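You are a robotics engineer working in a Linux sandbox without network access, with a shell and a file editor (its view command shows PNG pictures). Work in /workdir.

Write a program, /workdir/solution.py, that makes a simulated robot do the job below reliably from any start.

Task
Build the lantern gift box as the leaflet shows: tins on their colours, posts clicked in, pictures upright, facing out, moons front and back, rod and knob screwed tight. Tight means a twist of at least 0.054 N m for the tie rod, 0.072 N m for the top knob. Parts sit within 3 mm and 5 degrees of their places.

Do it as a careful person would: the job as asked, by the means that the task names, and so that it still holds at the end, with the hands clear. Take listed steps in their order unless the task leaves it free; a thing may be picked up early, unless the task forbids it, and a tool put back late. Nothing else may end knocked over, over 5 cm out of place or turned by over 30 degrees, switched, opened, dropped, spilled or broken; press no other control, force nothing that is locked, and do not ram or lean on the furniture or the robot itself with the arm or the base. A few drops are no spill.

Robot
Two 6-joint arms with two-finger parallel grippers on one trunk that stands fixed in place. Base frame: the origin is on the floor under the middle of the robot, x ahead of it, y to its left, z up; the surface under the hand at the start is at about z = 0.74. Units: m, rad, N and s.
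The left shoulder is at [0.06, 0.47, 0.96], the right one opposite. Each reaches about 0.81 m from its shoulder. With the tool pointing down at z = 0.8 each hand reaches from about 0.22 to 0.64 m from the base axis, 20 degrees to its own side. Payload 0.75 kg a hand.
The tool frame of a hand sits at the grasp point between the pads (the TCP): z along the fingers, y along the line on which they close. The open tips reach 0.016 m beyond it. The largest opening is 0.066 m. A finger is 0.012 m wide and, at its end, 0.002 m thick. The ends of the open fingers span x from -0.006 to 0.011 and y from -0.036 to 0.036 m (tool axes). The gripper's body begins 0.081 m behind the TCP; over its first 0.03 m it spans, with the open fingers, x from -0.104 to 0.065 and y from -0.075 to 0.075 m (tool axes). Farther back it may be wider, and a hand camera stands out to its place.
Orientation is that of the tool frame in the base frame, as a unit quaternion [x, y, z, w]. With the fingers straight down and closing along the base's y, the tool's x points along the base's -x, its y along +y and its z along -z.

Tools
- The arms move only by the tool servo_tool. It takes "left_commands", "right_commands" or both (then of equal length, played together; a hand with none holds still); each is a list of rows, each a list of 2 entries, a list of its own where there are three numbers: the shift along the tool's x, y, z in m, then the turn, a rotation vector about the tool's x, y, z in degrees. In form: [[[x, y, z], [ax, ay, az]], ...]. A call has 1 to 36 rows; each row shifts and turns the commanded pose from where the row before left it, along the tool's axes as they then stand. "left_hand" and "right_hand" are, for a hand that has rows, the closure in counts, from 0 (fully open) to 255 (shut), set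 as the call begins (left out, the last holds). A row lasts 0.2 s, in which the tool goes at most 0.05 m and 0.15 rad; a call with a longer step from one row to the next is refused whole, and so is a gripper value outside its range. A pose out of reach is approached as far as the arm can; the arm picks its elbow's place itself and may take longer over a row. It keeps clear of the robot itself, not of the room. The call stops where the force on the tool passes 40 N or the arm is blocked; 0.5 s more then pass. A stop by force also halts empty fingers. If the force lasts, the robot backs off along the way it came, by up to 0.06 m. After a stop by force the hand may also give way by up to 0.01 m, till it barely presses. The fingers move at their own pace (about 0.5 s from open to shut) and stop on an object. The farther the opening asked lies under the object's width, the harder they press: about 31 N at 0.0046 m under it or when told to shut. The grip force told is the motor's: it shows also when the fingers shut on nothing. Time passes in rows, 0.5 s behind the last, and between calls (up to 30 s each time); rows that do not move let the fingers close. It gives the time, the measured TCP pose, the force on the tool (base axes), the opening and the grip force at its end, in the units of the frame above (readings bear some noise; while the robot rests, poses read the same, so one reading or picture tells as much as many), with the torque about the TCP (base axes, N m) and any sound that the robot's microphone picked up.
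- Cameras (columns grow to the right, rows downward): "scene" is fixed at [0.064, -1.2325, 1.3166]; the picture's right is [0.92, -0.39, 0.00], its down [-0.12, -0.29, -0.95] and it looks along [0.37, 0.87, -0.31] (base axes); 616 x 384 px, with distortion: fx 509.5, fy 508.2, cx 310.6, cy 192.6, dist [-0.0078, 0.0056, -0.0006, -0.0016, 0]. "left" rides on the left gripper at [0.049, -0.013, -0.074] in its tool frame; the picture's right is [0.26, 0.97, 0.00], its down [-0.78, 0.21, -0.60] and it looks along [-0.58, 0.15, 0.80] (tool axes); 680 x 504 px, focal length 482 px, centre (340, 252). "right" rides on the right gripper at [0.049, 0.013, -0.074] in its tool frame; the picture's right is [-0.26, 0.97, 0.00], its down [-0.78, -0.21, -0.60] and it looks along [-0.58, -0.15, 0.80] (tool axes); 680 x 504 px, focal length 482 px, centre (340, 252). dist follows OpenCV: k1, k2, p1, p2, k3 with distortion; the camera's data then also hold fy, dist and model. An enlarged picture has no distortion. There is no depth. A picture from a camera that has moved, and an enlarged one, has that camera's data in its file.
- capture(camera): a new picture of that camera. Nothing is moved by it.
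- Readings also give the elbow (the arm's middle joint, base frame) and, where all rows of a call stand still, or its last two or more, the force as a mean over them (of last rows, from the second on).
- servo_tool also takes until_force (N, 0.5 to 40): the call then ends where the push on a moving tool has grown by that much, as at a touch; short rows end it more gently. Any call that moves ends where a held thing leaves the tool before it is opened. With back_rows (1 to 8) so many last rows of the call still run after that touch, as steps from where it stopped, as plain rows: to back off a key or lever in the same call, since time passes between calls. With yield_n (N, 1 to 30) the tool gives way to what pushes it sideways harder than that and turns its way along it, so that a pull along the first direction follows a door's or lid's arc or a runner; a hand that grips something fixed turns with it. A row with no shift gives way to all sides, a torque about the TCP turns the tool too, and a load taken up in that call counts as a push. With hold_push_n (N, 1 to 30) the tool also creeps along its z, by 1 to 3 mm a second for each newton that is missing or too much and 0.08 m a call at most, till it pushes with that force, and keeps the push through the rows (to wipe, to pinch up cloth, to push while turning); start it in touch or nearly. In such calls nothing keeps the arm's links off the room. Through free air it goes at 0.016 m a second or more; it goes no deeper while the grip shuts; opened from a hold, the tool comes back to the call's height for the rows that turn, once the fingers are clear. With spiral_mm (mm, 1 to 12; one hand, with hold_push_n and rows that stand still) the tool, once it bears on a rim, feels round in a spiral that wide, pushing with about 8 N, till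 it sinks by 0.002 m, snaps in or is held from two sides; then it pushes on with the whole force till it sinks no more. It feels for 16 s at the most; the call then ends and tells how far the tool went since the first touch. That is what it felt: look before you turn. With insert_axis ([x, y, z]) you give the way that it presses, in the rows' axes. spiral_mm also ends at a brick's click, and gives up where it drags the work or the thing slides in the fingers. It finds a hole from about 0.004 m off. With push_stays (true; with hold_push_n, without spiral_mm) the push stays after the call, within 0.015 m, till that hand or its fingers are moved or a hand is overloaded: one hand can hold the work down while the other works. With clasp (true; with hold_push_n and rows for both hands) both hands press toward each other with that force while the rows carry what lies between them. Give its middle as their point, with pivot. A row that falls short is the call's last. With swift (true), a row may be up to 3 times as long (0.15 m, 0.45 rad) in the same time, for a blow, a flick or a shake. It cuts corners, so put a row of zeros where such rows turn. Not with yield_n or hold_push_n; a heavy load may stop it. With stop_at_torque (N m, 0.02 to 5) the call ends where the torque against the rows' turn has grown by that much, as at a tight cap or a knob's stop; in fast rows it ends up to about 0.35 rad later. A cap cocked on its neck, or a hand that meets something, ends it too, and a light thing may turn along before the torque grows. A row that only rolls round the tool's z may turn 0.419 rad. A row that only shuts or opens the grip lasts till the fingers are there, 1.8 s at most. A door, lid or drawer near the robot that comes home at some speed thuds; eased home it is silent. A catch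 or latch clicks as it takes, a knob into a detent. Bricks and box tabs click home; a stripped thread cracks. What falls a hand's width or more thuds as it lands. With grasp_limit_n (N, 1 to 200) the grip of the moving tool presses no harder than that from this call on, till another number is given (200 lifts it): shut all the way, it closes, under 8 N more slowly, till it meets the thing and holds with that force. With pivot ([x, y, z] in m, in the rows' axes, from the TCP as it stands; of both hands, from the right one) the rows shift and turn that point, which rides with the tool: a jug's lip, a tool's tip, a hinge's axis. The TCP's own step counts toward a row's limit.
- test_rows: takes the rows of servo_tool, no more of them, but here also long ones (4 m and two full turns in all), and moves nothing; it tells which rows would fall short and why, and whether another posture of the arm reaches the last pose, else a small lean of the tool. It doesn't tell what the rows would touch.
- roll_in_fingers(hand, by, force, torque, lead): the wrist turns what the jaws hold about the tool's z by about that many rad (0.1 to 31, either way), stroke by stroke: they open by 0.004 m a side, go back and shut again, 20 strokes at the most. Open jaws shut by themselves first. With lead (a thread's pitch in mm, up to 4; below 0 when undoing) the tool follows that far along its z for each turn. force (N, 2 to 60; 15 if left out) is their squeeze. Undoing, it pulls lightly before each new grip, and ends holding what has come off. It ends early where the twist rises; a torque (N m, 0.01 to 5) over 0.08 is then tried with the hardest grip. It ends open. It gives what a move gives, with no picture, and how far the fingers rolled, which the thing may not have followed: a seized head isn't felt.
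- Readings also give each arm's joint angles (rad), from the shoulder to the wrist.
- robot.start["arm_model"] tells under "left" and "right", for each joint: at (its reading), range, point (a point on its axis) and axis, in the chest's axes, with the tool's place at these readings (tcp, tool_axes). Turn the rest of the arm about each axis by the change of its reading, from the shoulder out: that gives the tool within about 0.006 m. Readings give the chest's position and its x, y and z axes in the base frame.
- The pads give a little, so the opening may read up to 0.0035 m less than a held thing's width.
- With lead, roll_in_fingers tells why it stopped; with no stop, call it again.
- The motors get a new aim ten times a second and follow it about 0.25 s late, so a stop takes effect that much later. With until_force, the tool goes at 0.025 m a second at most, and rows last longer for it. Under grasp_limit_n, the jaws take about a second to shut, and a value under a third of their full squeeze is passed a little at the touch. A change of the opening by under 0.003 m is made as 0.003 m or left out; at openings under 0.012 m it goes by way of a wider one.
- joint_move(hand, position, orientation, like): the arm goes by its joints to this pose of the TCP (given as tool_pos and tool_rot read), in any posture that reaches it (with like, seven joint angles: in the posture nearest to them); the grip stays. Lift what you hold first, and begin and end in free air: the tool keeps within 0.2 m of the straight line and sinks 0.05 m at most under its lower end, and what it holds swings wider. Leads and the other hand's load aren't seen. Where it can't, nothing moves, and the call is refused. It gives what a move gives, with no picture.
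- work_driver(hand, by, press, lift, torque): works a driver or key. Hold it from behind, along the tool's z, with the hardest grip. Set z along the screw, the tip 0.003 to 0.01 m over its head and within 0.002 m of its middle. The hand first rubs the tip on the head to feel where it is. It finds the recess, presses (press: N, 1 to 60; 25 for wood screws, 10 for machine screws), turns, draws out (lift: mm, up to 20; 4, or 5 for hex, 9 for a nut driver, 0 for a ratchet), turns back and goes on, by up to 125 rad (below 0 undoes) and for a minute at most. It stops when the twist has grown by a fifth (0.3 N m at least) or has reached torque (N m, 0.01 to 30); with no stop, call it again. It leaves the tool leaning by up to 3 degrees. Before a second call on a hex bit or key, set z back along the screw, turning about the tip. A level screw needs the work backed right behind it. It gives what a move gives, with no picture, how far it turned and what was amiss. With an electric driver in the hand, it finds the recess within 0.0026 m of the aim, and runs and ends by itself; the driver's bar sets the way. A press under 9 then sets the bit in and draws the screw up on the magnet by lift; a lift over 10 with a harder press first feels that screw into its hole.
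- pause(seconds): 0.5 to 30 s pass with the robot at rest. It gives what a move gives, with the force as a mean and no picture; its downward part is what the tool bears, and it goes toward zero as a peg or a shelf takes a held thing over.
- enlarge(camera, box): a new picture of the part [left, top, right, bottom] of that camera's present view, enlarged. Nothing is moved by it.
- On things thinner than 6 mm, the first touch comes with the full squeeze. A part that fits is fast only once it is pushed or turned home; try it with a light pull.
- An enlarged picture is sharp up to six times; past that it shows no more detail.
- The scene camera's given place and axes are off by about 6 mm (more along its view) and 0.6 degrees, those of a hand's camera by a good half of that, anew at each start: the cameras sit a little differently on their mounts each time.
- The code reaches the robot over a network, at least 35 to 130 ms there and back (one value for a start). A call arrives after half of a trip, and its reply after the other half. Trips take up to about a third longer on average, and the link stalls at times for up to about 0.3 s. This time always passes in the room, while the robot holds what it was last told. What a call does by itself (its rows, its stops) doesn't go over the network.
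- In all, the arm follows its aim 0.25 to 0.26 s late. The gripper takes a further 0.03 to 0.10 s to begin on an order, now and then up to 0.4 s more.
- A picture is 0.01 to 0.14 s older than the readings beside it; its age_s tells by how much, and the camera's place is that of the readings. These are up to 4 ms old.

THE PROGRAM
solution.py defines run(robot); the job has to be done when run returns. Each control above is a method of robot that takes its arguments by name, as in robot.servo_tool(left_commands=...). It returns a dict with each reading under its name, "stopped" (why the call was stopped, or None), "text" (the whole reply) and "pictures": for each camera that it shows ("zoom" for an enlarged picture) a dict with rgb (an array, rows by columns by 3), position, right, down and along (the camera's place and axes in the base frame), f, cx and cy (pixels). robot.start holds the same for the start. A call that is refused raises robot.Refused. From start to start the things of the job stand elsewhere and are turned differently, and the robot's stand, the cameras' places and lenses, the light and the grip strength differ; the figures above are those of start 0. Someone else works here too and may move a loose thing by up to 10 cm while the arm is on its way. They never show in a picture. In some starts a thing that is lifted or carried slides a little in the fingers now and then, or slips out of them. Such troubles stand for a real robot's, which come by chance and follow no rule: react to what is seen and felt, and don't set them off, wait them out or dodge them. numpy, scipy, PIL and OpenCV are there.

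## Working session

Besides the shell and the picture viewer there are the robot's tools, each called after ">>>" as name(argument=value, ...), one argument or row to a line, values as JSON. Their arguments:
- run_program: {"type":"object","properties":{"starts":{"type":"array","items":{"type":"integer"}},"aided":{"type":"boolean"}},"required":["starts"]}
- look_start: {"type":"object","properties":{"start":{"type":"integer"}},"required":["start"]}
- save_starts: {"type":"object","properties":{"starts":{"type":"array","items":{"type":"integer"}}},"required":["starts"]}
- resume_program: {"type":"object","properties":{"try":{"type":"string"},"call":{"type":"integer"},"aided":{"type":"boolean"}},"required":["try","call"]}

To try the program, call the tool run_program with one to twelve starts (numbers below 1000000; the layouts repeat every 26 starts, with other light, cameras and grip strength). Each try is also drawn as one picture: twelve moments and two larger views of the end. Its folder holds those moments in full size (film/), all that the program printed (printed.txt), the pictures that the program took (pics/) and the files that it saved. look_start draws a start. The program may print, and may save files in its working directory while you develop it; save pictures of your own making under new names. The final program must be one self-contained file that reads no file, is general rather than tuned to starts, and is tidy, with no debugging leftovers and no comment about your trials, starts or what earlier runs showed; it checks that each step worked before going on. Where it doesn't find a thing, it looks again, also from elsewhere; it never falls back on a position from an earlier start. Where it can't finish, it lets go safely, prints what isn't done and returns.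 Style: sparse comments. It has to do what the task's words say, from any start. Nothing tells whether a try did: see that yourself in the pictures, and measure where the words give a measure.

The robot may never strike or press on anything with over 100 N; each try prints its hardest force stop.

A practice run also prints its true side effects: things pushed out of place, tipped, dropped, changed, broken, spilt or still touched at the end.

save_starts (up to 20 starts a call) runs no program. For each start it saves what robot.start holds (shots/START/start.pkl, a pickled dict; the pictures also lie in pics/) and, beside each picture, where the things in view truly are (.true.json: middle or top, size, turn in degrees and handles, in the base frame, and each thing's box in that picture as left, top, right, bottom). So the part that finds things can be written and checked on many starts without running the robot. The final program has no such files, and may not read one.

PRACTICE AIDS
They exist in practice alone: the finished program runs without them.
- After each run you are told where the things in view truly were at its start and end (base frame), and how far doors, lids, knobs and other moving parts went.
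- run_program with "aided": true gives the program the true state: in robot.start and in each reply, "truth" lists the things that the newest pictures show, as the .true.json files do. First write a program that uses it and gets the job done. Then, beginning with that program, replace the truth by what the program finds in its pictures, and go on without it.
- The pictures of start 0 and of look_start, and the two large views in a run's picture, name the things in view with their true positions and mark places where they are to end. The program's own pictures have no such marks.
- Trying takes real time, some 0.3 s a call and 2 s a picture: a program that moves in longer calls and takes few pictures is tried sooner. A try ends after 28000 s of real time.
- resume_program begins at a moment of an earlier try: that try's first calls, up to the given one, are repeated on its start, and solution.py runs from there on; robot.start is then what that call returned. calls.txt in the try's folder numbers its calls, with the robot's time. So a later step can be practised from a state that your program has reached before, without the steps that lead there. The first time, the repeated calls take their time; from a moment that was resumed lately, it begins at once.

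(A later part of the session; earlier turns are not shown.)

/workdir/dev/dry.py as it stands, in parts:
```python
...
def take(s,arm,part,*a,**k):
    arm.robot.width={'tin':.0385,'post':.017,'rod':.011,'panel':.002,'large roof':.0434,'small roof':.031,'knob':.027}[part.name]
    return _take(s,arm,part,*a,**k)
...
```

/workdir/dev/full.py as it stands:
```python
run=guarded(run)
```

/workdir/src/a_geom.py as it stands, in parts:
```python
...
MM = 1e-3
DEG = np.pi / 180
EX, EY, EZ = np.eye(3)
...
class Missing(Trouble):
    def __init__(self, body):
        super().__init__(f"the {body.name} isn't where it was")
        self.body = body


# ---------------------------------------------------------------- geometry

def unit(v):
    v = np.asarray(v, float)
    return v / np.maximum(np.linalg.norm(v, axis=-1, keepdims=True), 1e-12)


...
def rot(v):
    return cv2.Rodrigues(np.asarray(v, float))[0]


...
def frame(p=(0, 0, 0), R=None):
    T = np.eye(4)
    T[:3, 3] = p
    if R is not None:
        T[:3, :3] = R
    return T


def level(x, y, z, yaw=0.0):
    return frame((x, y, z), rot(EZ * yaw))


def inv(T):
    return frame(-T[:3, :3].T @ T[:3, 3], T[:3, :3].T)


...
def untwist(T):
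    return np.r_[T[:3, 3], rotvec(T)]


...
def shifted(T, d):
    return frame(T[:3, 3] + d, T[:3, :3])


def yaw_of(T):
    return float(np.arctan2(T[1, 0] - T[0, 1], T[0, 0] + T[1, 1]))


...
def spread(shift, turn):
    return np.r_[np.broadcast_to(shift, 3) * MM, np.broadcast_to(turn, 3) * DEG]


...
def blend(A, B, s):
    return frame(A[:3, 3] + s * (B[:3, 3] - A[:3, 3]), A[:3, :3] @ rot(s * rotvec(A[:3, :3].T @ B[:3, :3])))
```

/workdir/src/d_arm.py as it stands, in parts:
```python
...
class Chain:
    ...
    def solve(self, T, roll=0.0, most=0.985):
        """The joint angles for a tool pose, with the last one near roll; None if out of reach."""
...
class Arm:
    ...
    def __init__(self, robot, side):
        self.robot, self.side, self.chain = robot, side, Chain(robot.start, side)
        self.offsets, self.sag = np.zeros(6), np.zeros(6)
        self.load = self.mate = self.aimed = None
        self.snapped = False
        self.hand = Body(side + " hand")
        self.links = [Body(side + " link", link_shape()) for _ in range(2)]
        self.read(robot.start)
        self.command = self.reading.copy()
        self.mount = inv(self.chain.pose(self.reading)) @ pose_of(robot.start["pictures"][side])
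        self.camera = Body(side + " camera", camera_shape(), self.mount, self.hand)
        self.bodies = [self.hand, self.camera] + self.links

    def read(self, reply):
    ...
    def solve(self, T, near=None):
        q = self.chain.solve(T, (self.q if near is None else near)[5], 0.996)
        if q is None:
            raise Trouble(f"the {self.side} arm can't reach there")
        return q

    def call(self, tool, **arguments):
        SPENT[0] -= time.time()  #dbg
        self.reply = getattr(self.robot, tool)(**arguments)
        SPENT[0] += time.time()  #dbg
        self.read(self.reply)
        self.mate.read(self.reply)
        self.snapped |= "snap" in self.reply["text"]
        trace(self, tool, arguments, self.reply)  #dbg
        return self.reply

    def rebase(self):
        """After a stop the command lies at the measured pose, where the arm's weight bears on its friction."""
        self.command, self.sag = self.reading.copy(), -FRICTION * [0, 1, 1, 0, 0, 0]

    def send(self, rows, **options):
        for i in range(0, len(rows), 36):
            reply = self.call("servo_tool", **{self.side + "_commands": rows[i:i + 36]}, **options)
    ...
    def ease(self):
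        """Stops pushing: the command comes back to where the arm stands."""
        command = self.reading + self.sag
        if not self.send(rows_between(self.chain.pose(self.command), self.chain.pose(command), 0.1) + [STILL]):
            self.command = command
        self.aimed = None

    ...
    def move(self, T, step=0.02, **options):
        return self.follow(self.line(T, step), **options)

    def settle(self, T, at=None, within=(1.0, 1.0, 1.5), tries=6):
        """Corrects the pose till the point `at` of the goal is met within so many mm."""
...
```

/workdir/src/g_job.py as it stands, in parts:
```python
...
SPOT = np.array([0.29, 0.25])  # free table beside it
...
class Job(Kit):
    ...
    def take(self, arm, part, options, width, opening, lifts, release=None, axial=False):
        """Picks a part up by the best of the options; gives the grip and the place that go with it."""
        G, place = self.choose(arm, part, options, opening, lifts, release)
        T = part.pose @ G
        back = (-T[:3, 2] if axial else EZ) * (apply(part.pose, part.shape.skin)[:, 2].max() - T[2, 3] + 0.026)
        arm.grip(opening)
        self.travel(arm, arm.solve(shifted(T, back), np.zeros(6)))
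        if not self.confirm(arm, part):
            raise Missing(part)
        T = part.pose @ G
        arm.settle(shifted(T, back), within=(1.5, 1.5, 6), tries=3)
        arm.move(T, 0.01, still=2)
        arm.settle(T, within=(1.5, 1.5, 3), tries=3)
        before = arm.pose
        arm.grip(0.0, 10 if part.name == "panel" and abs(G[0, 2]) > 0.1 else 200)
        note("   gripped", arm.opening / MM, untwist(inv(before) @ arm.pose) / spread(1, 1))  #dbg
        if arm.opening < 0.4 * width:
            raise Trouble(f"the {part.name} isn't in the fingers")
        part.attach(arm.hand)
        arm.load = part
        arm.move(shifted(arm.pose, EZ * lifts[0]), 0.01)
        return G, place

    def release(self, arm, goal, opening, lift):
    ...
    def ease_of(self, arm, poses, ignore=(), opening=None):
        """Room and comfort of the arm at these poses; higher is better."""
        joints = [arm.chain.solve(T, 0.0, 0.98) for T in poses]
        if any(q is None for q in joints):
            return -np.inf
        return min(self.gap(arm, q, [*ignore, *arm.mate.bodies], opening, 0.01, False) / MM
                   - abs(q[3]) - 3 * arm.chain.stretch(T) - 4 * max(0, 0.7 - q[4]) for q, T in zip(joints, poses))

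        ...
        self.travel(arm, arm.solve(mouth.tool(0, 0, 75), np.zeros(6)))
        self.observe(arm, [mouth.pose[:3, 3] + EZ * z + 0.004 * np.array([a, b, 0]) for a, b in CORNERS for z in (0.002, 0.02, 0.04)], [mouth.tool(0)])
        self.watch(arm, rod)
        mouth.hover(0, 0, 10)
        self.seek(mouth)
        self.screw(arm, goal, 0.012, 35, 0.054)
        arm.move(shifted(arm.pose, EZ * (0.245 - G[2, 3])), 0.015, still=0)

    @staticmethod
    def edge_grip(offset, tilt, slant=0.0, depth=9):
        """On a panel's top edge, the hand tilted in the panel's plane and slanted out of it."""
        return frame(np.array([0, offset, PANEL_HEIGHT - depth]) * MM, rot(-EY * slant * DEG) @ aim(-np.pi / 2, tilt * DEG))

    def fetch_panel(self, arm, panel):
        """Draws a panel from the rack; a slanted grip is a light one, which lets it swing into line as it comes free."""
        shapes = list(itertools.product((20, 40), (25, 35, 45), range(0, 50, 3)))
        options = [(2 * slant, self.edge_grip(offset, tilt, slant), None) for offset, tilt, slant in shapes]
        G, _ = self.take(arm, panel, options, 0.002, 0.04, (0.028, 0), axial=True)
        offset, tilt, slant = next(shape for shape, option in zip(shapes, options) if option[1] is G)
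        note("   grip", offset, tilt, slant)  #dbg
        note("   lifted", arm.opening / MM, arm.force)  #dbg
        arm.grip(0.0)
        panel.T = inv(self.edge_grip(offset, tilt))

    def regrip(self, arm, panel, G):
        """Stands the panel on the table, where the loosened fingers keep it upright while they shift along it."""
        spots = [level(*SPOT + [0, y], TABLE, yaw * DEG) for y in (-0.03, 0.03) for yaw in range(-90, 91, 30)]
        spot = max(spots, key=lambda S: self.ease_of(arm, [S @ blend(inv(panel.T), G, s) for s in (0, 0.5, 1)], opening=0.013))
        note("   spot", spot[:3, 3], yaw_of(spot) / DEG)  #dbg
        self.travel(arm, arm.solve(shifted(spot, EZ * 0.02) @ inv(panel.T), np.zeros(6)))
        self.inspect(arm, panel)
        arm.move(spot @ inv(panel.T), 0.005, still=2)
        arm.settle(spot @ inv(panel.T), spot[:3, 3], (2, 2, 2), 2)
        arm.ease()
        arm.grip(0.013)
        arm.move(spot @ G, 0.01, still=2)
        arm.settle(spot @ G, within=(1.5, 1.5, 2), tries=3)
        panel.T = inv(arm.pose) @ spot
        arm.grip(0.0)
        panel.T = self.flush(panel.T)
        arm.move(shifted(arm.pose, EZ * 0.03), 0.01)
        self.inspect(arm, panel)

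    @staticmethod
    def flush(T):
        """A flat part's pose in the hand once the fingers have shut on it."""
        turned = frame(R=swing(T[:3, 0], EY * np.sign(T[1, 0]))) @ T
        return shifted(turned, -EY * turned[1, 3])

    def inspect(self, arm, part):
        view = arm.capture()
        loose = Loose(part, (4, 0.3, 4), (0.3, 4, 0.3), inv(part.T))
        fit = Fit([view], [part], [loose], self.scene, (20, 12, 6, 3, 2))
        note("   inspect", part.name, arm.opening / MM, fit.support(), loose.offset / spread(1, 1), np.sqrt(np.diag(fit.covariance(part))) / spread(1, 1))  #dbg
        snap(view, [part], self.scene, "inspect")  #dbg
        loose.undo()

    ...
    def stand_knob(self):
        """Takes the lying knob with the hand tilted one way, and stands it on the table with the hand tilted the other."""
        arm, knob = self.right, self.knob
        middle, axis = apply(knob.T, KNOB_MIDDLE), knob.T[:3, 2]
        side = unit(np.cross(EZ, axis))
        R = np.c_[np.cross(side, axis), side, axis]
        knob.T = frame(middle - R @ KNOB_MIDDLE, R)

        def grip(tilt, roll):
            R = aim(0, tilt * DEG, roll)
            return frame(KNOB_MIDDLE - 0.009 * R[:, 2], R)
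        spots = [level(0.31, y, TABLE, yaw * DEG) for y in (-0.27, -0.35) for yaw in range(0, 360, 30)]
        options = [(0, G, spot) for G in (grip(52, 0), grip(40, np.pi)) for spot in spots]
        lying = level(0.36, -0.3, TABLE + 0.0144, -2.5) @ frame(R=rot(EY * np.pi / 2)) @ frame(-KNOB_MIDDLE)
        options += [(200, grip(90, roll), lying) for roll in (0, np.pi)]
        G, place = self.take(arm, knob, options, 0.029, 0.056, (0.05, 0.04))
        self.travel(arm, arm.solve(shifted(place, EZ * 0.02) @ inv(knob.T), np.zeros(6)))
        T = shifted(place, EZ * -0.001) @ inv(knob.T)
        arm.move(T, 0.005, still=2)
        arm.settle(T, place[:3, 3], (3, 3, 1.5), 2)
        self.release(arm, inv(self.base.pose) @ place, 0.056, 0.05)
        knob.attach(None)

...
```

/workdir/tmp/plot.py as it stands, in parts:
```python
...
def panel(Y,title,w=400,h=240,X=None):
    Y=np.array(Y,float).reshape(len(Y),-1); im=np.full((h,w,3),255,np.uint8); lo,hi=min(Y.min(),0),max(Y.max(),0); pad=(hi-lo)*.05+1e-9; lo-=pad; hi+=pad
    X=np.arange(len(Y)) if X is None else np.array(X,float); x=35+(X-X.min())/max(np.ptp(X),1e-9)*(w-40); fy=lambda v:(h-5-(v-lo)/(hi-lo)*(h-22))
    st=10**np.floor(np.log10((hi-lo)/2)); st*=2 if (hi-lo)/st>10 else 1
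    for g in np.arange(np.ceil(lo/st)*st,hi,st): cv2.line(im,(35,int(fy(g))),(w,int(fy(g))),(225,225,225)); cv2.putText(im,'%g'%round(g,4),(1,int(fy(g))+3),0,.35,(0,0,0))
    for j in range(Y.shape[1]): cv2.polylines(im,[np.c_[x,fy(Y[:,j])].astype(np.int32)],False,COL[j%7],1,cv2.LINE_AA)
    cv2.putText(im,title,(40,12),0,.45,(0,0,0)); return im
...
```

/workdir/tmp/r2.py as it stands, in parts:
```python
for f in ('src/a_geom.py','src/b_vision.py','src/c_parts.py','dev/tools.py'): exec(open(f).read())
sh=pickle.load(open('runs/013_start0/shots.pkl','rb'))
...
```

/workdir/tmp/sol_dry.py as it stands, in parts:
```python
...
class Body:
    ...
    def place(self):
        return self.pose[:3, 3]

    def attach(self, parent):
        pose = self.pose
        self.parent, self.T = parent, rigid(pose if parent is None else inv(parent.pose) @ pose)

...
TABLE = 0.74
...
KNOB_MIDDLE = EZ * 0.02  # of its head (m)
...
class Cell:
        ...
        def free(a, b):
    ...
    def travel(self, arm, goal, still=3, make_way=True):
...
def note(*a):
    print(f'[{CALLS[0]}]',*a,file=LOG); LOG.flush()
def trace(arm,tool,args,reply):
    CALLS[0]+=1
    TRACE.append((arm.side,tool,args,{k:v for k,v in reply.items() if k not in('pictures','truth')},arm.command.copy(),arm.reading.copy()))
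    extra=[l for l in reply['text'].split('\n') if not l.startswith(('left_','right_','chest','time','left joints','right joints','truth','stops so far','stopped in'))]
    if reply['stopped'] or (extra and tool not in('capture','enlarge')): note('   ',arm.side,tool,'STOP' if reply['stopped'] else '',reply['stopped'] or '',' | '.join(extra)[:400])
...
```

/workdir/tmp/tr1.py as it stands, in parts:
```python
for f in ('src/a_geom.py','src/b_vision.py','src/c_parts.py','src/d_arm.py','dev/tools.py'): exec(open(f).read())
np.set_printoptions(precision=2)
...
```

View /workdir/runs/044_start29/film.png

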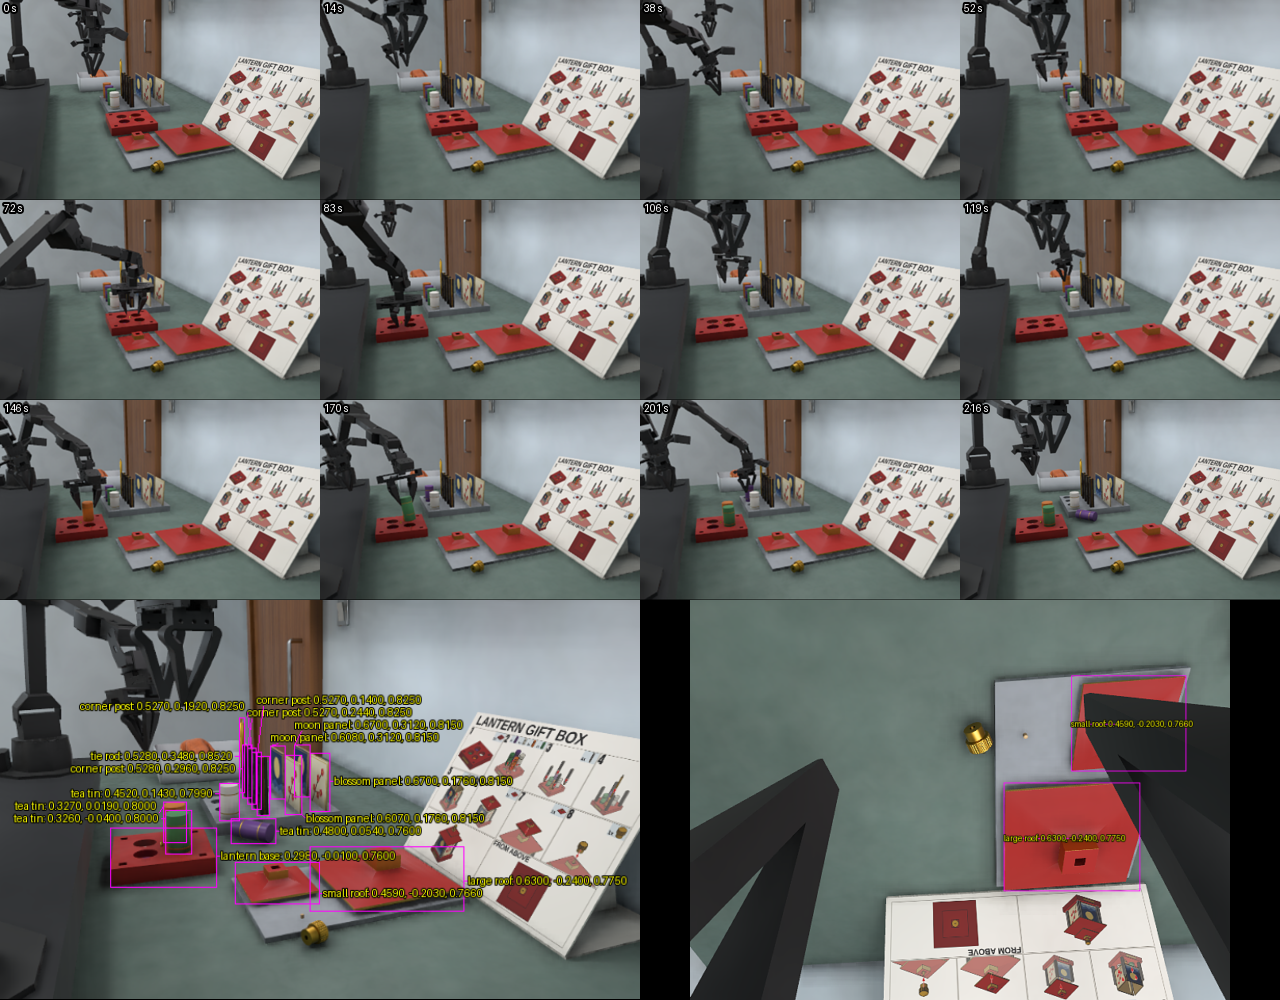

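```bash
cd /workdir && cp -r src tmp/src_bak2 && python - <<'E'
import re
p='src/g_job.py'; s=open(p).read()
old=s[s.index("    def fetch_panel("):s.index("    @staticmethod\n    def flush(T):")]
new='''    def fetch_panel(self, arm, panel):
        """Draws a panel from the rack; a slanted grip is a light one, which lets it swing into line as it comes free."""
        shapes = list(itertools.product((0, 20, 40), (25, 35, 45), range(0, 50, 2)))
        options = [(4 * slant + (slant > 5) * offset / 2 + (offset == 0) * 5, self.edge_grip(offset, tilt, slant), None) for offset, tilt, slant in shapes]
        G, _ = self.take(arm, panel, options, 0.002, 0.04, (0.028, 0), axial=True)
        offset, tilt, slant = next(shape for shape, option in zip(shapes, options) if option[1] is G)
        note("   grip", offset, tilt, slant)  #dbg
        note("   lifted", arm.opening / MM, arm.force)  #dbg
        arm.grip(0.0)
        panel.T = inv(self.edge_grip(offset, tilt))

    def regrip(self, arm, panel, G):
        """Stands the panel on the table, where the loosened fingers keep it upright while they shift along it."""
        spots = [level(*SPOT + [0, y], TABLE, yaw * DEG) for y in (-0.03, 0.03) for yaw in range(-90, 91, 30)]
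        spot = max(spots, key=lambda S: self.ease_of(arm, [S @ blend(inv(panel.T), G, s) for s in (0, 0.5, 1)], opening=0.013))
        note("   spot", spot[:3, 3], yaw_of(spot) / DEG)  #dbg
        above = shifted(spot, EZ * 0.03) @ inv(panel.T)
        self.travel(arm, arm.solve(above, np.zeros(6)))
        self.inspect(arm, panel)
        arm.grip(0.0, 10)
        arm.move(shifted(spot, -EZ * 0.001) @ inv(panel.T), 0.005, still=2)
        note("   stood", untwist(inv(spot) @ panel.pose) / spread(1, 1), arm.force)  #dbg
        spot = level(*panel.place[:2], TABLE, yaw_of(panel.pose))
        arm.ease()
        arm.grip(0.013)
        arm.move(spot @ G, 0.01, still=2)
        arm.settle(spot @ G, within=(1.5, 1.5, 2), tries=3)
        panel.T = inv(arm.pose) @ spot
        arm.grip(0.0)
        panel.T = self.flush(panel.T)
        arm.move(shifted(arm.pose, EZ * 0.03), 0.01)
        self.inspect(arm, panel)

'''
s=s.replace(old,new)
s=s.replace('''        arm.grip(0.0, 10 if part.name == "panel" and abs(G[0, 2]) > 0.1 else 200)
''','''        slanted = part.name == "panel" and abs(G[0, 2]) > 0.09
        arm.grip(0.0, 8 if slanted else 200)
''')
s=s.replace('''        arm.load = part
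        arm.move(shifted(arm.pose, EZ * lifts[0]), 0.01)
        return G, place
''','''        arm.load, arm.least = part, 0.4 * width
        if slanted:
            for height in (0.008, 0.017, 0.03, 0.045):
                if height < 0.04 or arm.opening > 0.0028:
                    arm.settle(shifted(T, EZ * height + unit(T[:3, 1] * T[0, 1] * [1, 1, 0]) * 0.002), within=(2.5, 2.5, 4), tries=3)
                    note("      draw", arm.opening / MM, arm.force)  #dbg
        else:
            arm.move(shifted(arm.pose, EZ * lifts[0]), 0.01)
        return G, place
''')
s=s.replace('''        lying = level(0.36, -0.3, TABLE + 0.0144, -2.5) @ frame(R=rot(EY * np.pi / 2)) @ frame(-KNOB_MIDDLE)
        options += [(200, grip(90, roll), lying) for roll in (0, np.pi)]
''','''        lying = [level(0.36, -0.3, TABLE + 0.0144, yaw * DEG) @ frame(R=rot(EY * np.pi / 2)) @ frame(-KNOB_MIDDLE) for yaw in (-45, 0, 60, 120)]
        options += [(200, grip(90, roll), place) for roll in (0, np.pi) for place in lying]
''')
open(p,'w').write(s)

p='src/a_geom.py'; s=open(p).read()
s=s.replace('''        self.body = body

''','''        self.body = body


class Lost(Trouble):
    def __init__(self, body):
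        super().__init__(f"the {body.name} slipped from the fingers")
        self.body = body

''',1)
open(p,'w').write(s)
p='src/d_arm.py'; s=open(p).read()
s=s.replace('''        self.snapped = False
        self.hand = Body''','''        self.snapped, self.least = False, 0.0
        self.hand = Body''')
s=s.replace('''        trace(self, tool, arguments, self.reply)  #dbg
        return self.reply
''','''        trace(self, tool, arguments, self.reply)  #dbg
        for arm in (self, self.mate):
            if arm.load is not None and (arm.opening < arm.least or f"({arm.side} hand): the held thing left" in self.reply["text"]):
                part, arm.load, self.aimed = arm.load, None, None
                part.attach(None)
                self.rebase()
                raise Lost(part)
        return self.reply
''')
open(p,'w').write(s)
E
python build.py dev/aided.py dev/full.py && for n in 7 12 22 8; do python dev/dry.py $n & done; wait; nproc
```

```text
22 ok 18 717 42
12 ok 18 725 43
8 ok 18 738 44
7 ok 18 719 47
2
```

>>> run_program(
  starts=[50,51,56,57,59,60,62,63,65,66,67,68],
)

```text
start 50: the program ran to its end; ended at 913 s after 511 calls; force stops 0; side effects: lb panel0 is still touched; picture: runs/047_start50/film.png
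truly, at the start (base frame, m): lantern base middle [0.518, -0.015, 0.76], turned -179.0 degrees; tea tin middle [0.457, 0.209, 0.799], turned -84.0 degrees; tea tin middle [0.443, 0.344, 0.799], turned -84.0 degrees; tea tin middle [0.464, 0.142, 0.799], turned -84.0 degrees; tea tin middle [0.45, 0.277, 0.799], turned -84.0 degrees; moon panel middle [0.601, 0.326, 0.815], turned -84.0 degrees; blossom panel middle [0.615, 0.191, 0.815], turned -84.0 degrees; moon panel middle [0.664, 0.333, 0.815], turned -84.0 degrees; blossom panel middle [0.677, 0.197, 0.815], turned -84.0 degrees; large roof middle [0.627, -0.274, 0.775], turned -95.0 degrees; small roof middle [0.438, -0.198, 0.766], turned -141.0 degrees; corner post middle [0.523, 0.302, 0.825], turned -84.0 degrees; corner post middle [0.528, 0.251, 0.825], turned -84.0 degrees; corner post middle [0.534, 0.199, 0.825], turned -84.0 degrees; corner post middle [0.539, 0.147, 0.825], turned -84.0 degrees; tie rod middle [0.518, 0.354, 0.852], turned -84.0 degrees
truly, at the end (base frame, m): lantern base middle [0.274, 0.0, 0.76], turned -179.0 degrees; tea tin middle [0.303, 0.029, 0.8], turned -89.0 degrees; tea tin middle [0.245, 0.028, 0.8], turned -133.0 degrees; tea tin middle [0.246, -0.029, 0.8], turned -135.0 degrees; tea tin middle [0.304, -0.029, 0.8], turned -132.0 degrees; moon panel middle [0.273, -0.061, 0.984], turned 1.0 degrees; blossom panel middle [0.615, 0.191, 0.815], turned -84.0 degrees; moon panel middle [0.664, 0.333, 0.815], turned -84.0 degrees; blossom panel middle [0.678, 0.197, 0.815], turned -84.0 degrees; large roof middle [0.627, -0.274, 0.775], turned -95.0 degrees; small roof middle [0.438, -0.198, 0.766], turned -141.0 degrees; corner post middle [0.209, -0.067, 0.83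], turned 91.0 degrees; corner post middle [0.341, -0.065, 0.83], turned 91.0 degrees; corner post middle [0.207, 0.065, 0.83], turned -89.0 degrees; corner post middle [0.339, 0.067, 0.83], turned -88.0 degrees; tie rod middle [0.274, 0.0, 0.879], turned -74.0 degrees
<run_path>.Trouble: a panel doesn't find its grooves

start 51: the program ran to its end; ended at 47 s after 24 calls; force stops 0; side effects: none; picture: runs/047_start51/film.png
truly, at the start (base frame, m): lantern base middle [0.621, -0.116, 0.76], turned -13.0 degrees; tea tin middle [0.456, 0.127, 0.799], turned -89.0 degrees; tea tin middle [0.454, 0.263, 0.799], turned -89.0 degrees; tea tin middle [0.456, 0.059, 0.799], turned -89.0 degrees; tea tin middle [0.455, 0.195, 0.799], turned -89.0 degrees; moon panel middle [0.61, 0.23, 0.815], turned -89.0 degrees; blossom panel middle [0.611, 0.094, 0.815], turned -89.0 degrees; moon panel middle [0.672, 0.231, 0.815], turned -89.0 degrees; blossom panel middle [0.674, 0.095, 0.815], turned -89.0 degrees; large roof middle [0.64, -0.345, 0.775], turned -90.0 degrees; small roof middle [0.43, -0.325, 0.766], turned 100.0 degrees; corner post middle [0.53, 0.213, 0.825], turned -89.0 degrees; corner post middle [0.53, 0.161, 0.825], turned -89.0 degrees; corner post middle [0.531, 0.109, 0.825], turned -89.0 degrees; corner post middle [0.531, 0.057, 0.825], turned -89.0 degrees; tie rod middle [0.529, 0.265, 0.852], turned -89.0 degrees
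truly, at the end (base frame, m): lantern base middle [0.527, -0.096, 0.76], turned -16.0 degrees; tea tin middle [0.456, 0.127, 0.799], turned -89.0 degrees; tea tin middle [0.454, 0.263, 0.799], turned -89.0 degrees; tea tin middle [0.456, 0.059, 0.799], turned -89.0 degrees; tea tin middle [0.455, 0.195, 0.799], turned -89.0 degrees; moon panel middle [0.61, 0.23, 0.815], turned -89.0 degrees; blossom panel middle [0.611, 0.094, 0.815], turned -89.0 degrees; moon panel middle [0.672, 0.231, 0.815], turned -89.0 degrees; blossom panel middle [0.674, 0.095, 0.815], turned -89.0 degrees; large roof middle [0.64, -0.345, 0.775], turned -90.0 degrees; small roof middle [0.43, -0.325, 0.766], turned 100.0 degrees; corner post middle [0.53, 0.213, 0.825], turned -89.0 degrees; corner post middle [0.53, 0.161, 0.825], turned -89.0 degrees; corner post middle [0.531, 0.109, 0.825], turned -89.0 degrees; corner post middle [0.531, 0.057, 0.825], turned -89.0 degrees; tie rod middle [0.529, 0.265, 0.852], turned -89.0 degrees
<run_path>.Trouble: the base isn't clearly seen

start 56: the program ran to its end; ended at 26 s after 12 calls; force stops 0; side effects: none; picture: runs/047_start56/film.png
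truly, at the start (base frame, m): lantern base middle [0.49, -0.005, 0.76], turned -169.0 degrees; tea tin middle [0.445, 0.22, 0.799], turned -87.0 degrees; tea tin middle [0.438, 0.355, 0.799], turned -87.0 degrees; tea tin middle [0.449, 0.152, 0.799], turned -87.0 degrees; tea tin middle [0.442, 0.287, 0.799], turned -87.0 degrees; moon panel middle [0.594, 0.33, 0.815], turned -87.0 degrees; blossom panel middle [0.602, 0.195, 0.815], turned -87.0 degrees; moon panel middle [0.657, 0.334, 0.815], turned -87.0 degrees; blossom panel middle [0.665, 0.198, 0.815], turned -87.0 degrees; large roof middle [0.632, -0.247, 0.775], turned -91.0 degrees; small roof middle [0.444, -0.188, 0.766], turned -79.0 degrees; corner post middle [0.515, 0.31, 0.825], turned -87.0 degrees; corner post middle [0.518, 0.258, 0.825], turned -87.0 degrees; corner post middle [0.521, 0.206, 0.825], turned -87.0 degrees; corner post middle [0.524, 0.154, 0.825], turned -87.0 degrees; tie rod middle [0.512, 0.362, 0.852], turned -87.0 degrees
truly, at the end (base frame, m): lantern base middle [0.49, -0.005, 0.76], turned -169.0 degrees; tea tin middle [0.445, 0.22, 0.799], turned -87.0 degrees; tea tin middle [0.438, 0.355, 0.799], turned -87.0 degrees; tea tin middle [0.449, 0.152, 0.799], turned -87.0 degrees; tea tin middle [0.442, 0.287, 0.799], turned -87.0 degrees; moon panel middle [0.594, 0.33, 0.815], turned -87.0 degrees; blossom panel middle [0.602, 0.195, 0.815], turned -87.0 degrees; moon panel middle [0.657, 0.334, 0.815], turned -87.0 degrees; blossom panel middle [0.665, 0.198, 0.815], turned -87.0 degrees; large roof middle [0.632, -0.247, 0.775], turned -91.0 degrees; small roof middle [0.444, -0.188, 0.766], turned -79.0 degrees; corner post middle [0.515, 0.31, 0.825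], turned -87.0 degrees; corner post middle [0.518, 0.258, 0.825], turned -87.0 degrees; corner post middle [0.521, 0.206, 0.825], turned -87.0 degrees; corner post middle [0.524, 0.154, 0.825], turned -87.0 degrees; tie rod middle [0.512, 0.362, 0.852], turned -87.0 degrees
<run_path>.Trouble: the colours can't be told apart

start 57: the program ran to its end; ended at 23 s after 12 calls; force stops 0; side effects: none; picture: runs/047_start57/film.png
truly, at the start (base frame, m): lantern base middle [0.53, 0.003, 0.76], turned -87.0 degrees; tea tin middle [0.443, 0.215, 0.799], turned -89.0 degrees; tea tin middle [0.441, 0.351, 0.799], turned -89.0 degrees; tea tin middle [0.444, 0.147, 0.799], turned -89.0 degrees; tea tin middle [0.442, 0.283, 0.799], turned -89.0 degrees; moon panel middle [0.597, 0.319, 0.815], turned -89.0 degrees; blossom panel middle [0.599, 0.183, 0.815], turned -89.0 degrees; moon panel middle [0.659, 0.32, 0.815], turned -89.0 degrees; blossom panel middle [0.661, 0.184, 0.815], turned -89.0 degrees; large roof middle [0.629, -0.247, 0.775], turned -89.0 degrees; small roof middle [0.446, -0.189, 0.766], turned 146.0 degrees; corner post middle [0.517, 0.302, 0.825], turned -89.0 degrees; corner post middle [0.518, 0.25, 0.825], turned -89.0 degrees; corner post middle [0.518, 0.198, 0.825], turned -89.0 degrees; corner post middle [0.519, 0.146, 0.825], turned -89.0 degrees; tie rod middle [0.516, 0.354, 0.852], turned -89.0 degrees
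truly, at the end (base frame, m): lantern base middle [0.53, 0.003, 0.76], turned -87.0 degrees; tea tin middle [0.443, 0.215, 0.799], turned -89.0 degrees; tea tin middle [0.441, 0.351, 0.799], turned -89.0 degrees; tea tin middle [0.444, 0.147, 0.799], turned -89.0 degrees; tea tin middle [0.442, 0.283, 0.799], turned -89.0 degrees; moon panel middle [0.597, 0.319, 0.815], turned -89.0 degrees; blossom panel middle [0.599, 0.183, 0.815], turned -89.0 degrees; moon panel middle [0.659, 0.32, 0.815], turned -89.0 degrees; blossom panel middle [0.661, 0.184, 0.815], turned -89.0 degrees; large roof middle [0.629, -0.247, 0.775], turned -89.0 degrees; small roof middle [0.446, -0.189, 0.766], turned 146.0 degrees; corner post middle [0.517, 0.302, 0.825], turned -89.0 degrees; corner post middle [0.518, 0.25, 0.825], turned -89.0 degrees; corner post middle [0.518, 0.198, 0.825], turned -89.0 degrees; corner post middle [0.519, 0.146, 0.825], turned -89.0 degrees; tie rod middle [0.516, 0.354, 0.852], turned -89.0 degrees
<run_path>.Trouble: the colours can't be told apart

start 59: the program ran to its end; ended at 51 s after 26 calls; force stops 0; side effects: none; picture: runs/047_start59/film.png
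truly, at the start (base frame, m): lantern base middle [0.556, -0.121, 0.76], turned -3.0 degrees; tea tin middle [0.451, 0.116, 0.799], turned -87.0 degrees; tea tin middle [0.444, 0.252, 0.799], turned -87.0 degrees; tea tin middle [0.454, 0.048, 0.799], turned -87.0 degrees; tea tin middle [0.447, 0.184, 0.799], turned -87.0 degrees; moon panel middle [0.601, 0.225, 0.815], turned -87.0 degrees; blossom panel middle [0.607, 0.089, 0.815], turned -87.0 degrees; moon panel middle [0.663, 0.228, 0.815], turned -87.0 degrees; blossom panel middle [0.67, 0.092, 0.815], turned -87.0 degrees; large roof middle [0.624, -0.365, 0.775], turned -84.0 degrees; small roof middle [0.451, -0.34, 0.766], turned -84.0 degrees; corner post middle [0.521, 0.205, 0.825], turned -87.0 degrees; corner post middle [0.524, 0.153, 0.825], turned -87.0 degrees; corner post middle [0.526, 0.101, 0.825], turned -87.0 degrees; corner post middle [0.529, 0.049, 0.825], turned -87.0 degrees; tie rod middle [0.519, 0.257, 0.852], turned -87.0 degrees
truly, at the end (base frame, m): lantern base middle [0.49, -0.095, 0.76], turned -2.0 degrees; tea tin middle [0.451, 0.116, 0.799], turned -87.0 degrees; tea tin middle [0.444, 0.252, 0.799], turned -87.0 degrees; tea tin middle [0.454, 0.048, 0.799], turned -87.0 degrees; tea tin middle [0.447, 0.184, 0.799], turned -87.0 degrees; moon panel middle [0.601, 0.225, 0.815], turned -87.0 degrees; blossom panel middle [0.607, 0.089, 0.815], turned -87.0 degrees; moon panel middle [0.663, 0.228, 0.815], turned -87.0 degrees; blossom panel middle [0.67, 0.092, 0.815], turned -87.0 degrees; large roof middle [0.624, -0.365, 0.775], turned -84.0 degrees; small roof middle [0.451, -0.34, 0.766], turned -84.0 degrees; corner post middle [0.521, 0.205, 0.825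], turned -87.0 degrees; corner post middle [0.524, 0.153, 0.825], turned -87.0 degrees; corner post middle [0.526, 0.101, 0.825], turned -87.0 degrees; corner post middle [0.529, 0.049, 0.825], turned -87.0 degrees; tie rod middle [0.519, 0.257, 0.852], turned -87.0 degrees
<run_path>.Trouble: the base isn't clearly seen

start 60: the program ran to its end; ended at 1023 s after 565 calls; force stops 0; side effects: none; picture: runs/047_start60/film.png
truly, at the start (base frame, m): lantern base middle [0.543, -0.003, 0.76], turned -96.0 degrees; tea tin middle [0.449, 0.223, 0.799], turned -92.0 degrees; tea tin middle [0.454, 0.359, 0.799], turned -92.0 degrees; tea tin middle [0.446, 0.155, 0.799], turned -92.0 degrees; tea tin middle [0.451, 0.291, 0.799], turned -92.0 degrees; moon panel middle [0.607, 0.319, 0.815], turned -92.0 degrees; blossom panel middle [0.602, 0.183, 0.815], turned -92.0 degrees; moon panel middle [0.67, 0.316, 0.815], turned -92.0 degrees; blossom panel middle [0.665, 0.181, 0.815], turned -92.0 degrees; large roof middle [0.62, -0.26, 0.775], turned -100.0 degrees; small roof middle [0.46, -0.19, 0.766], turned -100.0 degrees; corner post middle [0.527, 0.306, 0.825], turned -92.0 degrees; corner post middle [0.525, 0.254, 0.825], turned -92.0 degrees; corner post middle [0.523, 0.202, 0.825], turned -92.0 degrees; corner post middle [0.521, 0.15, 0.825], turned -92.0 degrees; tie rod middle [0.529, 0.358, 0.852], turned -92.0 degrees
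truly, at the end (base frame, m): lantern base middle [0.28, 0.006, 0.76], turned -89.0 degrees; tea tin middle [0.311, -0.023, 0.8], turned -133.0 degrees; tea tin middle [0.309, 0.035, 0.8], turned -87.0 degrees; moon panel middle [0.346, 0.007, 0.836], turned 91.0 degrees; blossom panel middle [0.282, -0.06, 0.836], turned 1.0 degrees; moon panel middle [0.215, 0.004, 0.836], turned -89.0 degrees; blossom panel middle [0.674, 0.208, 0.768], turned -92.0 degrees; large roof middle [0.62, -0.26, 0.775], turned -100.0 degrees; small roof middle [0.46, -0.19, 0.766], turned -100.0 degrees; corner post middle [0.216, -0.062, 0.83], turned 91.0 degrees; corner post middle [0.348, -0.059, 0.83], turned 91.0 degrees; corner post middle [0.213, 0.07, 0.83], turned -88.0 degrees; corner post middle [0.345, 0.073, 0.83], turned -89.0 degrees; tie rod middle [0.28, 0.006, 0.879], turned -74.0 degrees; top knob middle [0.424, -0.348, 0.755], turned -67.0 degrees; lantern parts stand middle [0.556, 0.253, 0.753], turned -92.0 degrees
<run_path>.Lost: the panel slipped from the fingers

start 62: the program ran to its end; ended at 73 s after 38 calls; force stops 0; side effects: none; picture: runs/047_start62/film.png
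truly, at the start (base frame, m): lantern base middle [0.533, 0.0, 0.76], turned 88.0 degrees; tea tin middle [0.455, 0.226, 0.799], turned -90.0 degrees; tea tin middle [0.455, 0.362, 0.799], turned -90.0 degrees; tea tin middle [0.455, 0.158, 0.799], turned -90.0 degrees; tea tin middle [0.455, 0.294, 0.799], turned -90.0 degrees; moon panel middle [0.61, 0.328, 0.815], turned -90.0 degrees; blossom panel middle [0.61, 0.192, 0.815], turned -90.0 degrees; moon panel middle [0.673, 0.328, 0.815], turned -90.0 degrees; blossom panel middle [0.673, 0.192, 0.815], turned -90.0 degrees; large roof middle [0.64, -0.245, 0.775], turned -90.0 degrees; small roof middle [0.428, -0.168, 0.766], turned 96.0 degrees; corner post middle [0.53, 0.312, 0.825], turned -90.0 degrees; corner post middle [0.53, 0.26, 0.825], turned -90.0 degrees; corner post middle [0.53, 0.208, 0.825], turned -90.0 degrees; corner post middle [0.53, 0.156, 0.825], turned -90.0 degrees; tie rod middle [0.53, 0.364, 0.852], turned -90.0 degrees
truly, at the end (base frame, m): lantern base middle [0.481, 0.013, 0.76], turned 89.0 degrees; tea tin middle [0.455, 0.226, 0.799], turned -90.0 degrees; tea tin middle [0.455, 0.362, 0.799], turned -90.0 degrees; tea tin middle [0.455, 0.158, 0.799], turned -90.0 degrees; tea tin middle [0.455, 0.294, 0.799], turned -90.0 degrees; moon panel middle [0.61, 0.328, 0.815], turned -90.0 degrees; blossom panel middle [0.61, 0.192, 0.815], turned -90.0 degrees; moon panel middle [0.673, 0.328, 0.815], turned -90.0 degrees; blossom panel middle [0.673, 0.192, 0.815], turned -90.0 degrees; large roof middle [0.64, -0.245, 0.775], turned -90.0 degrees; small roof middle [0.428, -0.168, 0.766], turned 96.0 degrees; corner post middle [0.53, 0.312, 0.825], turned -90.0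 degrees; corner post middle [0.53, 0.26, 0.825], turned -90.0 degrees; corner post middle [0.53, 0.208, 0.825], turned -90.0 degrees; corner post middle [0.53, 0.156, 0.825], turned -90.0 degrees; tie rod middle [0.53, 0.364, 0.852], turned -90.0 degrees
<run_path>.Missing: the base isn't where it was

start 63: the program ran to its end; ended at 136 s after 65 calls; force stops 0; side effects: none; picture: runs/047_start63/film.png
truly, at the start (base frame, m): lantern base middle [0.616, -0.118, 0.76], turned 178.0 degrees; tea tin middle [0.455, 0.126, 0.799], turned -90.0 degrees; tea tin middle [0.455, 0.262, 0.799], turned -90.0 degrees; tea tin middle [0.455, 0.058, 0.799], turned -90.0 degrees; tea tin middle [0.455, 0.194, 0.799], turned -90.0 degrees; moon panel middle [0.61, 0.228, 0.815], turned -90.0 degrees; blossom panel middle [0.61, 0.092, 0.815], turned -90.0 degrees; moon panel middle [0.673, 0.228, 0.815], turned -90.0 degrees; blossom panel middle [0.673, 0.092, 0.815], turned -90.0 degrees; large roof middle [0.625, -0.343, 0.775], turned -89.0 degrees; small roof middle [0.44, -0.27, 0.766], turned 84.0 degrees; corner post middle [0.53, 0.212, 0.825], turned -90.0 degrees; corner post middle [0.53, 0.16, 0.825], turned -90.0 degrees; corner post middle [0.53, 0.108, 0.825], turned -90.0 degrees; corner post middle [0.53, 0.056, 0.825], turned -90.0 degrees; tie rod middle [0.53, 0.264, 0.852], turned -90.0 degrees
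truly, at the end (base frame, m): lantern base middle [0.374, -0.072, 0.76], turned -180.0 degrees; tea tin middle [0.455, 0.126, 0.799], turned -90.0 degrees; tea tin middle [0.455, 0.058, 0.799], turned -90.0 degrees; tea tin middle [0.455, 0.194, 0.799], turned -90.0 degrees; moon panel middle [0.61, 0.228, 0.815], turned -90.0 degrees; blossom panel middle [0.61, 0.092, 0.815], turned -90.0 degrees; moon panel middle [0.673, 0.228, 0.815], turned -90.0 degrees; blossom panel middle [0.673, 0.092, 0.815], turned -90.0 degrees; large roof middle [0.625, -0.343, 0.775], turned -89.0 degrees; small roof middle [0.44, -0.27, 0.766], turned 84.0 degrees; corner post middle [0.53, 0.212, 0.825], turned -90.0 degrees; corner post middle [0.53, 0.16, 0.825], turned -90.0 degrees; corner post middle [0.53, 0.108, 0.825], turned -90.0 degrees; corner post middle [0.53, 0.056, 0.825], turned -90.0 degrees; tie rod middle [0.53, 0.264, 0.852], turned -90.0 degrees; top knob middle [0.461, -0.415, 0.767], turned -89.0 degrees
<run_path>.Missing: the base isn't where it was

start 65: the program ran to its end; ended at 1450 s after 781 calls; force stops 0; side effects: none; picture: runs/047_start65/film.png
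truly, at the start (base frame, m): lantern base middle [0.492, -0.108, 0.76], turned 11.0 degrees; tea tin middle [0.468, 0.118, 0.799], turned -84.0 degrees; tea tin middle [0.454, 0.253, 0.799], turned -84.0 degrees; tea tin middle [0.474, 0.05, 0.799], turned -84.0 degrees; tea tin middle [0.461, 0.185, 0.799], turned -84.0 degrees; moon panel middle [0.612, 0.234, 0.815], turned -84.0 degrees; blossom panel middle [0.625, 0.099, 0.815], turned -84.0 degrees; moon panel middle [0.674, 0.24, 0.815], turned -84.0 degrees; blossom panel middle [0.688, 0.105, 0.815], turned -84.0 degrees; large roof middle [0.625, -0.344, 0.775], turned -90.0 degrees; small roof middle [0.426, -0.327, 0.766], turned 176.0 degrees; corner post middle [0.534, 0.211, 0.825], turned -84.0 degrees; corner post middle [0.539, 0.159, 0.825], turned -84.0 degrees; corner post middle [0.544, 0.107, 0.825], turned -84.0 degrees; corner post middle [0.549, 0.055, 0.825], turned -84.0 degrees; tie rod middle [0.529, 0.262, 0.852], turned -84.0 degrees
truly, at the end (base frame, m): lantern base middle [0.285, 0.001, 0.76], turned -1.0 degrees; moon panel middle [0.285, -0.064, 0.836], turned -1.0 degrees; moon panel middle [0.286, 0.068, 0.836], turned 179.0 degrees; blossom panel middle [0.219, 0.002, 0.836], turned -91.0 degrees; large roof middle [0.284, 0.001, 0.92], turned -1.0 degrees; small roof middle [0.284, 0.001, 0.958], turned -91.0 degrees; corner post middle [0.218, -0.064, 0.83], turned 90.0 degrees; corner post middle [0.35, -0.066, 0.83], turned -91.0 degrees; corner post middle [0.22, 0.068, 0.83], turned -91.0 degrees; corner post middle [0.352, 0.066, 0.83], turned -90.0 degrees; tie rod middle [0.285, 0.001, 0.879], turned -61.0 degrees; top knob middle [0.285, 0.001, 0.994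], turned 68.0 degrees; roof board middle [0.56, -0.345, 0.747], turned -90.0 degrees

start 66: the program ran to its end; ended at 983 s after 543 calls; force stops 0; side effects: none; picture: runs/047_start66/film.png
truly, at the start (base frame, m): lantern base middle [0.5, -0.121, 0.76], turned 83.0 degrees; tea tin middle [0.47, 0.128, 0.799], turned -94.0 degrees; tea tin middle [0.479, 0.264, 0.799], turned -94.0 degrees; tea tin middle [0.465, 0.06, 0.799], turned -94.0 degrees; tea tin middle [0.474, 0.196, 0.799], turned -94.0 degrees; moon panel middle [0.631, 0.219, 0.815], turned -94.0 degrees; blossom panel middle [0.622, 0.084, 0.815], turned -94.0 degrees; moon panel middle [0.694, 0.215, 0.815], turned -94.0 degrees; blossom panel middle [0.685, 0.079, 0.815], turned -94.0 degrees; large roof middle [0.623, -0.365, 0.775], turned -95.0 degrees; small roof middle [0.457, -0.31, 0.766], turned -95.0 degrees; corner post middle [0.55, 0.209, 0.825], turned -94.0 degrees; corner post middle [0.547, 0.157, 0.825], turned -94.0 degrees; corner post middle [0.543, 0.105, 0.825], turned -94.0 degrees; corner post middle [0.54, 0.053, 0.825], turned -94.0 degrees; tie rod middle [0.554, 0.261, 0.852], turned -94.0 degrees
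truly, at the end (base frame, m): lantern base middle [0.276, 0.003, 0.76], turned 90.0 degrees; tea tin middle [0.305, 0.032, 0.8], turned -133.0 degrees; tea tin middle [0.247, 0.033, 0.8], turned -135.0 degrees; moon panel middle [0.342, 0.004, 0.836], turned 90.0 degrees; blossom panel middle [0.276, -0.063, 0.836], turned 0.0 degrees; moon panel middle [0.697, 0.231, 0.768], turned -109.0 degrees; blossom panel middle [0.685, 0.079, 0.815], turned -94.0 degrees; large roof middle [0.623, -0.365, 0.775], turned -95.0 degrees; small roof middle [0.457, -0.31, 0.766], turned -95.0 degrees; corner post middle [0.21, -0.063, 0.83], turned 90.0 degrees; corner post middle [0.342, -0.063, 0.83], turned -89.0 degrees; corner post middle [0.21, 0.069, 0.83], turned 179.0 degrees; corner post middle [0.342, 0.069, 0.83], turned 180.0 degrees; tie rod middle [0.276, 0.003, 0.879], turned -75.0 degrees; top knob middle [0.453, -0.422, 0.767], turned -95.0 degrees; lantern parts stand middle [0.577, 0.155, 0.753], turned -94.0 degrees
<run_path>.Lost: the panel slipped from the fingers

start 67: the program ran to its end; ended at 922 s after 517 calls; force stops 0; side effects: none; picture: runs/047_start67/film.png
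truly, at the start (base frame, m): lantern base middle [0.559, -0.065, 0.76], turned -93.0 degrees; tea tin middle [0.466, 0.17, 0.799], turned -90.0 degrees; tea tin middle [0.465, 0.306, 0.799], turned -90.0 degrees; tea tin middle [0.466, 0.102, 0.799], turned -90.0 degrees; tea tin middle [0.466, 0.238, 0.799], turned -90.0 degrees; moon panel middle [0.621, 0.273, 0.815], turned -90.0 degrees; blossom panel middle [0.621, 0.137, 0.815], turned -90.0 degrees; moon panel middle [0.683, 0.273, 0.815], turned -90.0 degrees; blossom panel middle [0.684, 0.137, 0.815], turned -90.0 degrees; large roof middle [0.623, -0.322, 0.775], turned -95.0 degrees; small roof middle [0.435, -0.245, 0.766], turned -24.0 degrees; corner post middle [0.541, 0.256, 0.825], turned -90.0 degrees; corner post middle [0.541, 0.204, 0.825], turned -90.0 degrees; corner post middle [0.541, 0.152, 0.825], turned -90.0 degrees; corner post middle [0.541, 0.1, 0.825], turned -90.0 degrees; tie rod middle [0.54, 0.308, 0.852], turned -90.0 degrees
truly, at the end (base frame, m): lantern base middle [0.277, 0.002, 0.76], turned -90.0 degrees; tea tin middle [0.247, 0.031, 0.8], turned -133.0 degrees; tea tin middle [0.306, 0.031, 0.8], turned -89.0 degrees; moon panel middle [0.342, 0.002, 0.836], turned 90.0 degrees; blossom panel middle [0.278, -0.064, 0.836], turned 0.0 degrees; moon panel middle [0.689, 0.261, 0.768], turned -87.0 degrees; blossom panel middle [0.684, 0.137, 0.815], turned -90.0 degrees; large roof middle [0.623, -0.322, 0.775], turned -95.0 degrees; small roof middle [0.435, -0.245, 0.766], turned -24.0 degrees; corner post middle [0.211, -0.064, 0.83], turned 90.0 degrees; corner post middle [0.343, -0.063, 0.83], turned -89.0 degrees; corner post middle [0.21, 0.068, 0.83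], turned -89.0 degrees; corner post middle [0.342, 0.069, 0.83], turned -90.0 degrees; tie rod middle [0.277, 0.002, 0.879], turned -74.0 degrees; lantern parts stand middle [0.571, 0.205, 0.753], turned -90.0 degrees
<run_path>.Lost: the panel slipped from the fingers

start 68: the program ran to its end; ended at 1363 s after 785 calls; force stops 2, the hardest at 44 N; side effects: lb roof0 is still touched; picture: runs/047_start68/film.png
truly, at the start (base frame, m): lantern base middle [0.548, -0.067, 0.76], turned -159.0 degrees; tea tin middle [0.455, 0.176, 0.799], turned -90.0 degrees; tea tin middle [0.455, 0.312, 0.799], turned -90.0 degrees; tea tin middle [0.455, 0.108, 0.799], turned -90.0 degrees; tea tin middle [0.455, 0.244, 0.799], turned -90.0 degrees; moon panel middle [0.61, 0.278, 0.815], turned -90.0 degrees; blossom panel middle [0.61, 0.142, 0.815], turned -90.0 degrees; moon panel middle [0.673, 0.278, 0.815], turned -90.0 degrees; blossom panel middle [0.673, 0.142, 0.815], turned -90.0 degrees; large roof middle [0.626, -0.321, 0.775], turned -93.0 degrees; small roof middle [0.459, -0.269, 0.766], turned -93.0 degrees; corner post middle [0.53, 0.262, 0.825], turned -90.0 degrees; corner post middle [0.53, 0.21, 0.825], turned -90.0 degrees; corner post middle [0.53, 0.158, 0.825], turned -90.0 degrees; corner post middle [0.53, 0.106, 0.825], turned -90.0 degrees; tie rod middle [0.53, 0.314, 0.852], turned -90.0 degrees
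truly, at the end (base frame, m): lantern base middle [0.281, 0.003, 0.761], turned -178.0 degrees; tea tin middle [0.438, 0.043, 0.76], turned 73.0 degrees; tea tin middle [0.294, 0.056, 0.792], turned 30.0 degrees; tea tin middle [0.31, -0.025, 0.801], turned -130.0 degrees; moon panel middle [0.283, -0.062, 0.837], turned 2.0 degrees; blossom panel middle [0.346, 0.006, 0.836], turned 92.0 degrees; moon panel middle [0.279, 0.07, 0.875], turned -178.0 degrees; blossom panel middle [0.215, 0.001, 0.836], turned -88.0 degrees; large roof middle [0.282, 0.005, 0.96], turned 2.0 degrees; small roof middle [0.459, -0.269, 0.766], turned -93.0 degrees; corner post middle [0.217, -0.064, 0.831], turned 92.0 degrees; corner post middle [0.349, -0.06, 0.831], turned -87.0 degrees; corner post middle [0.213, 0.068, 0.83], turned -88.0 degrees; corner post middle [0.345, 0.072, 0.83], turned -88.0 degrees; tie rod middle [0.281, 0.004, 0.879], turned -73.0 degrees; top knob middle [0.457, -0.381, 0.767], turned -93.0 degrees
<run_path>.Trouble: the large roof doesn't settle
```

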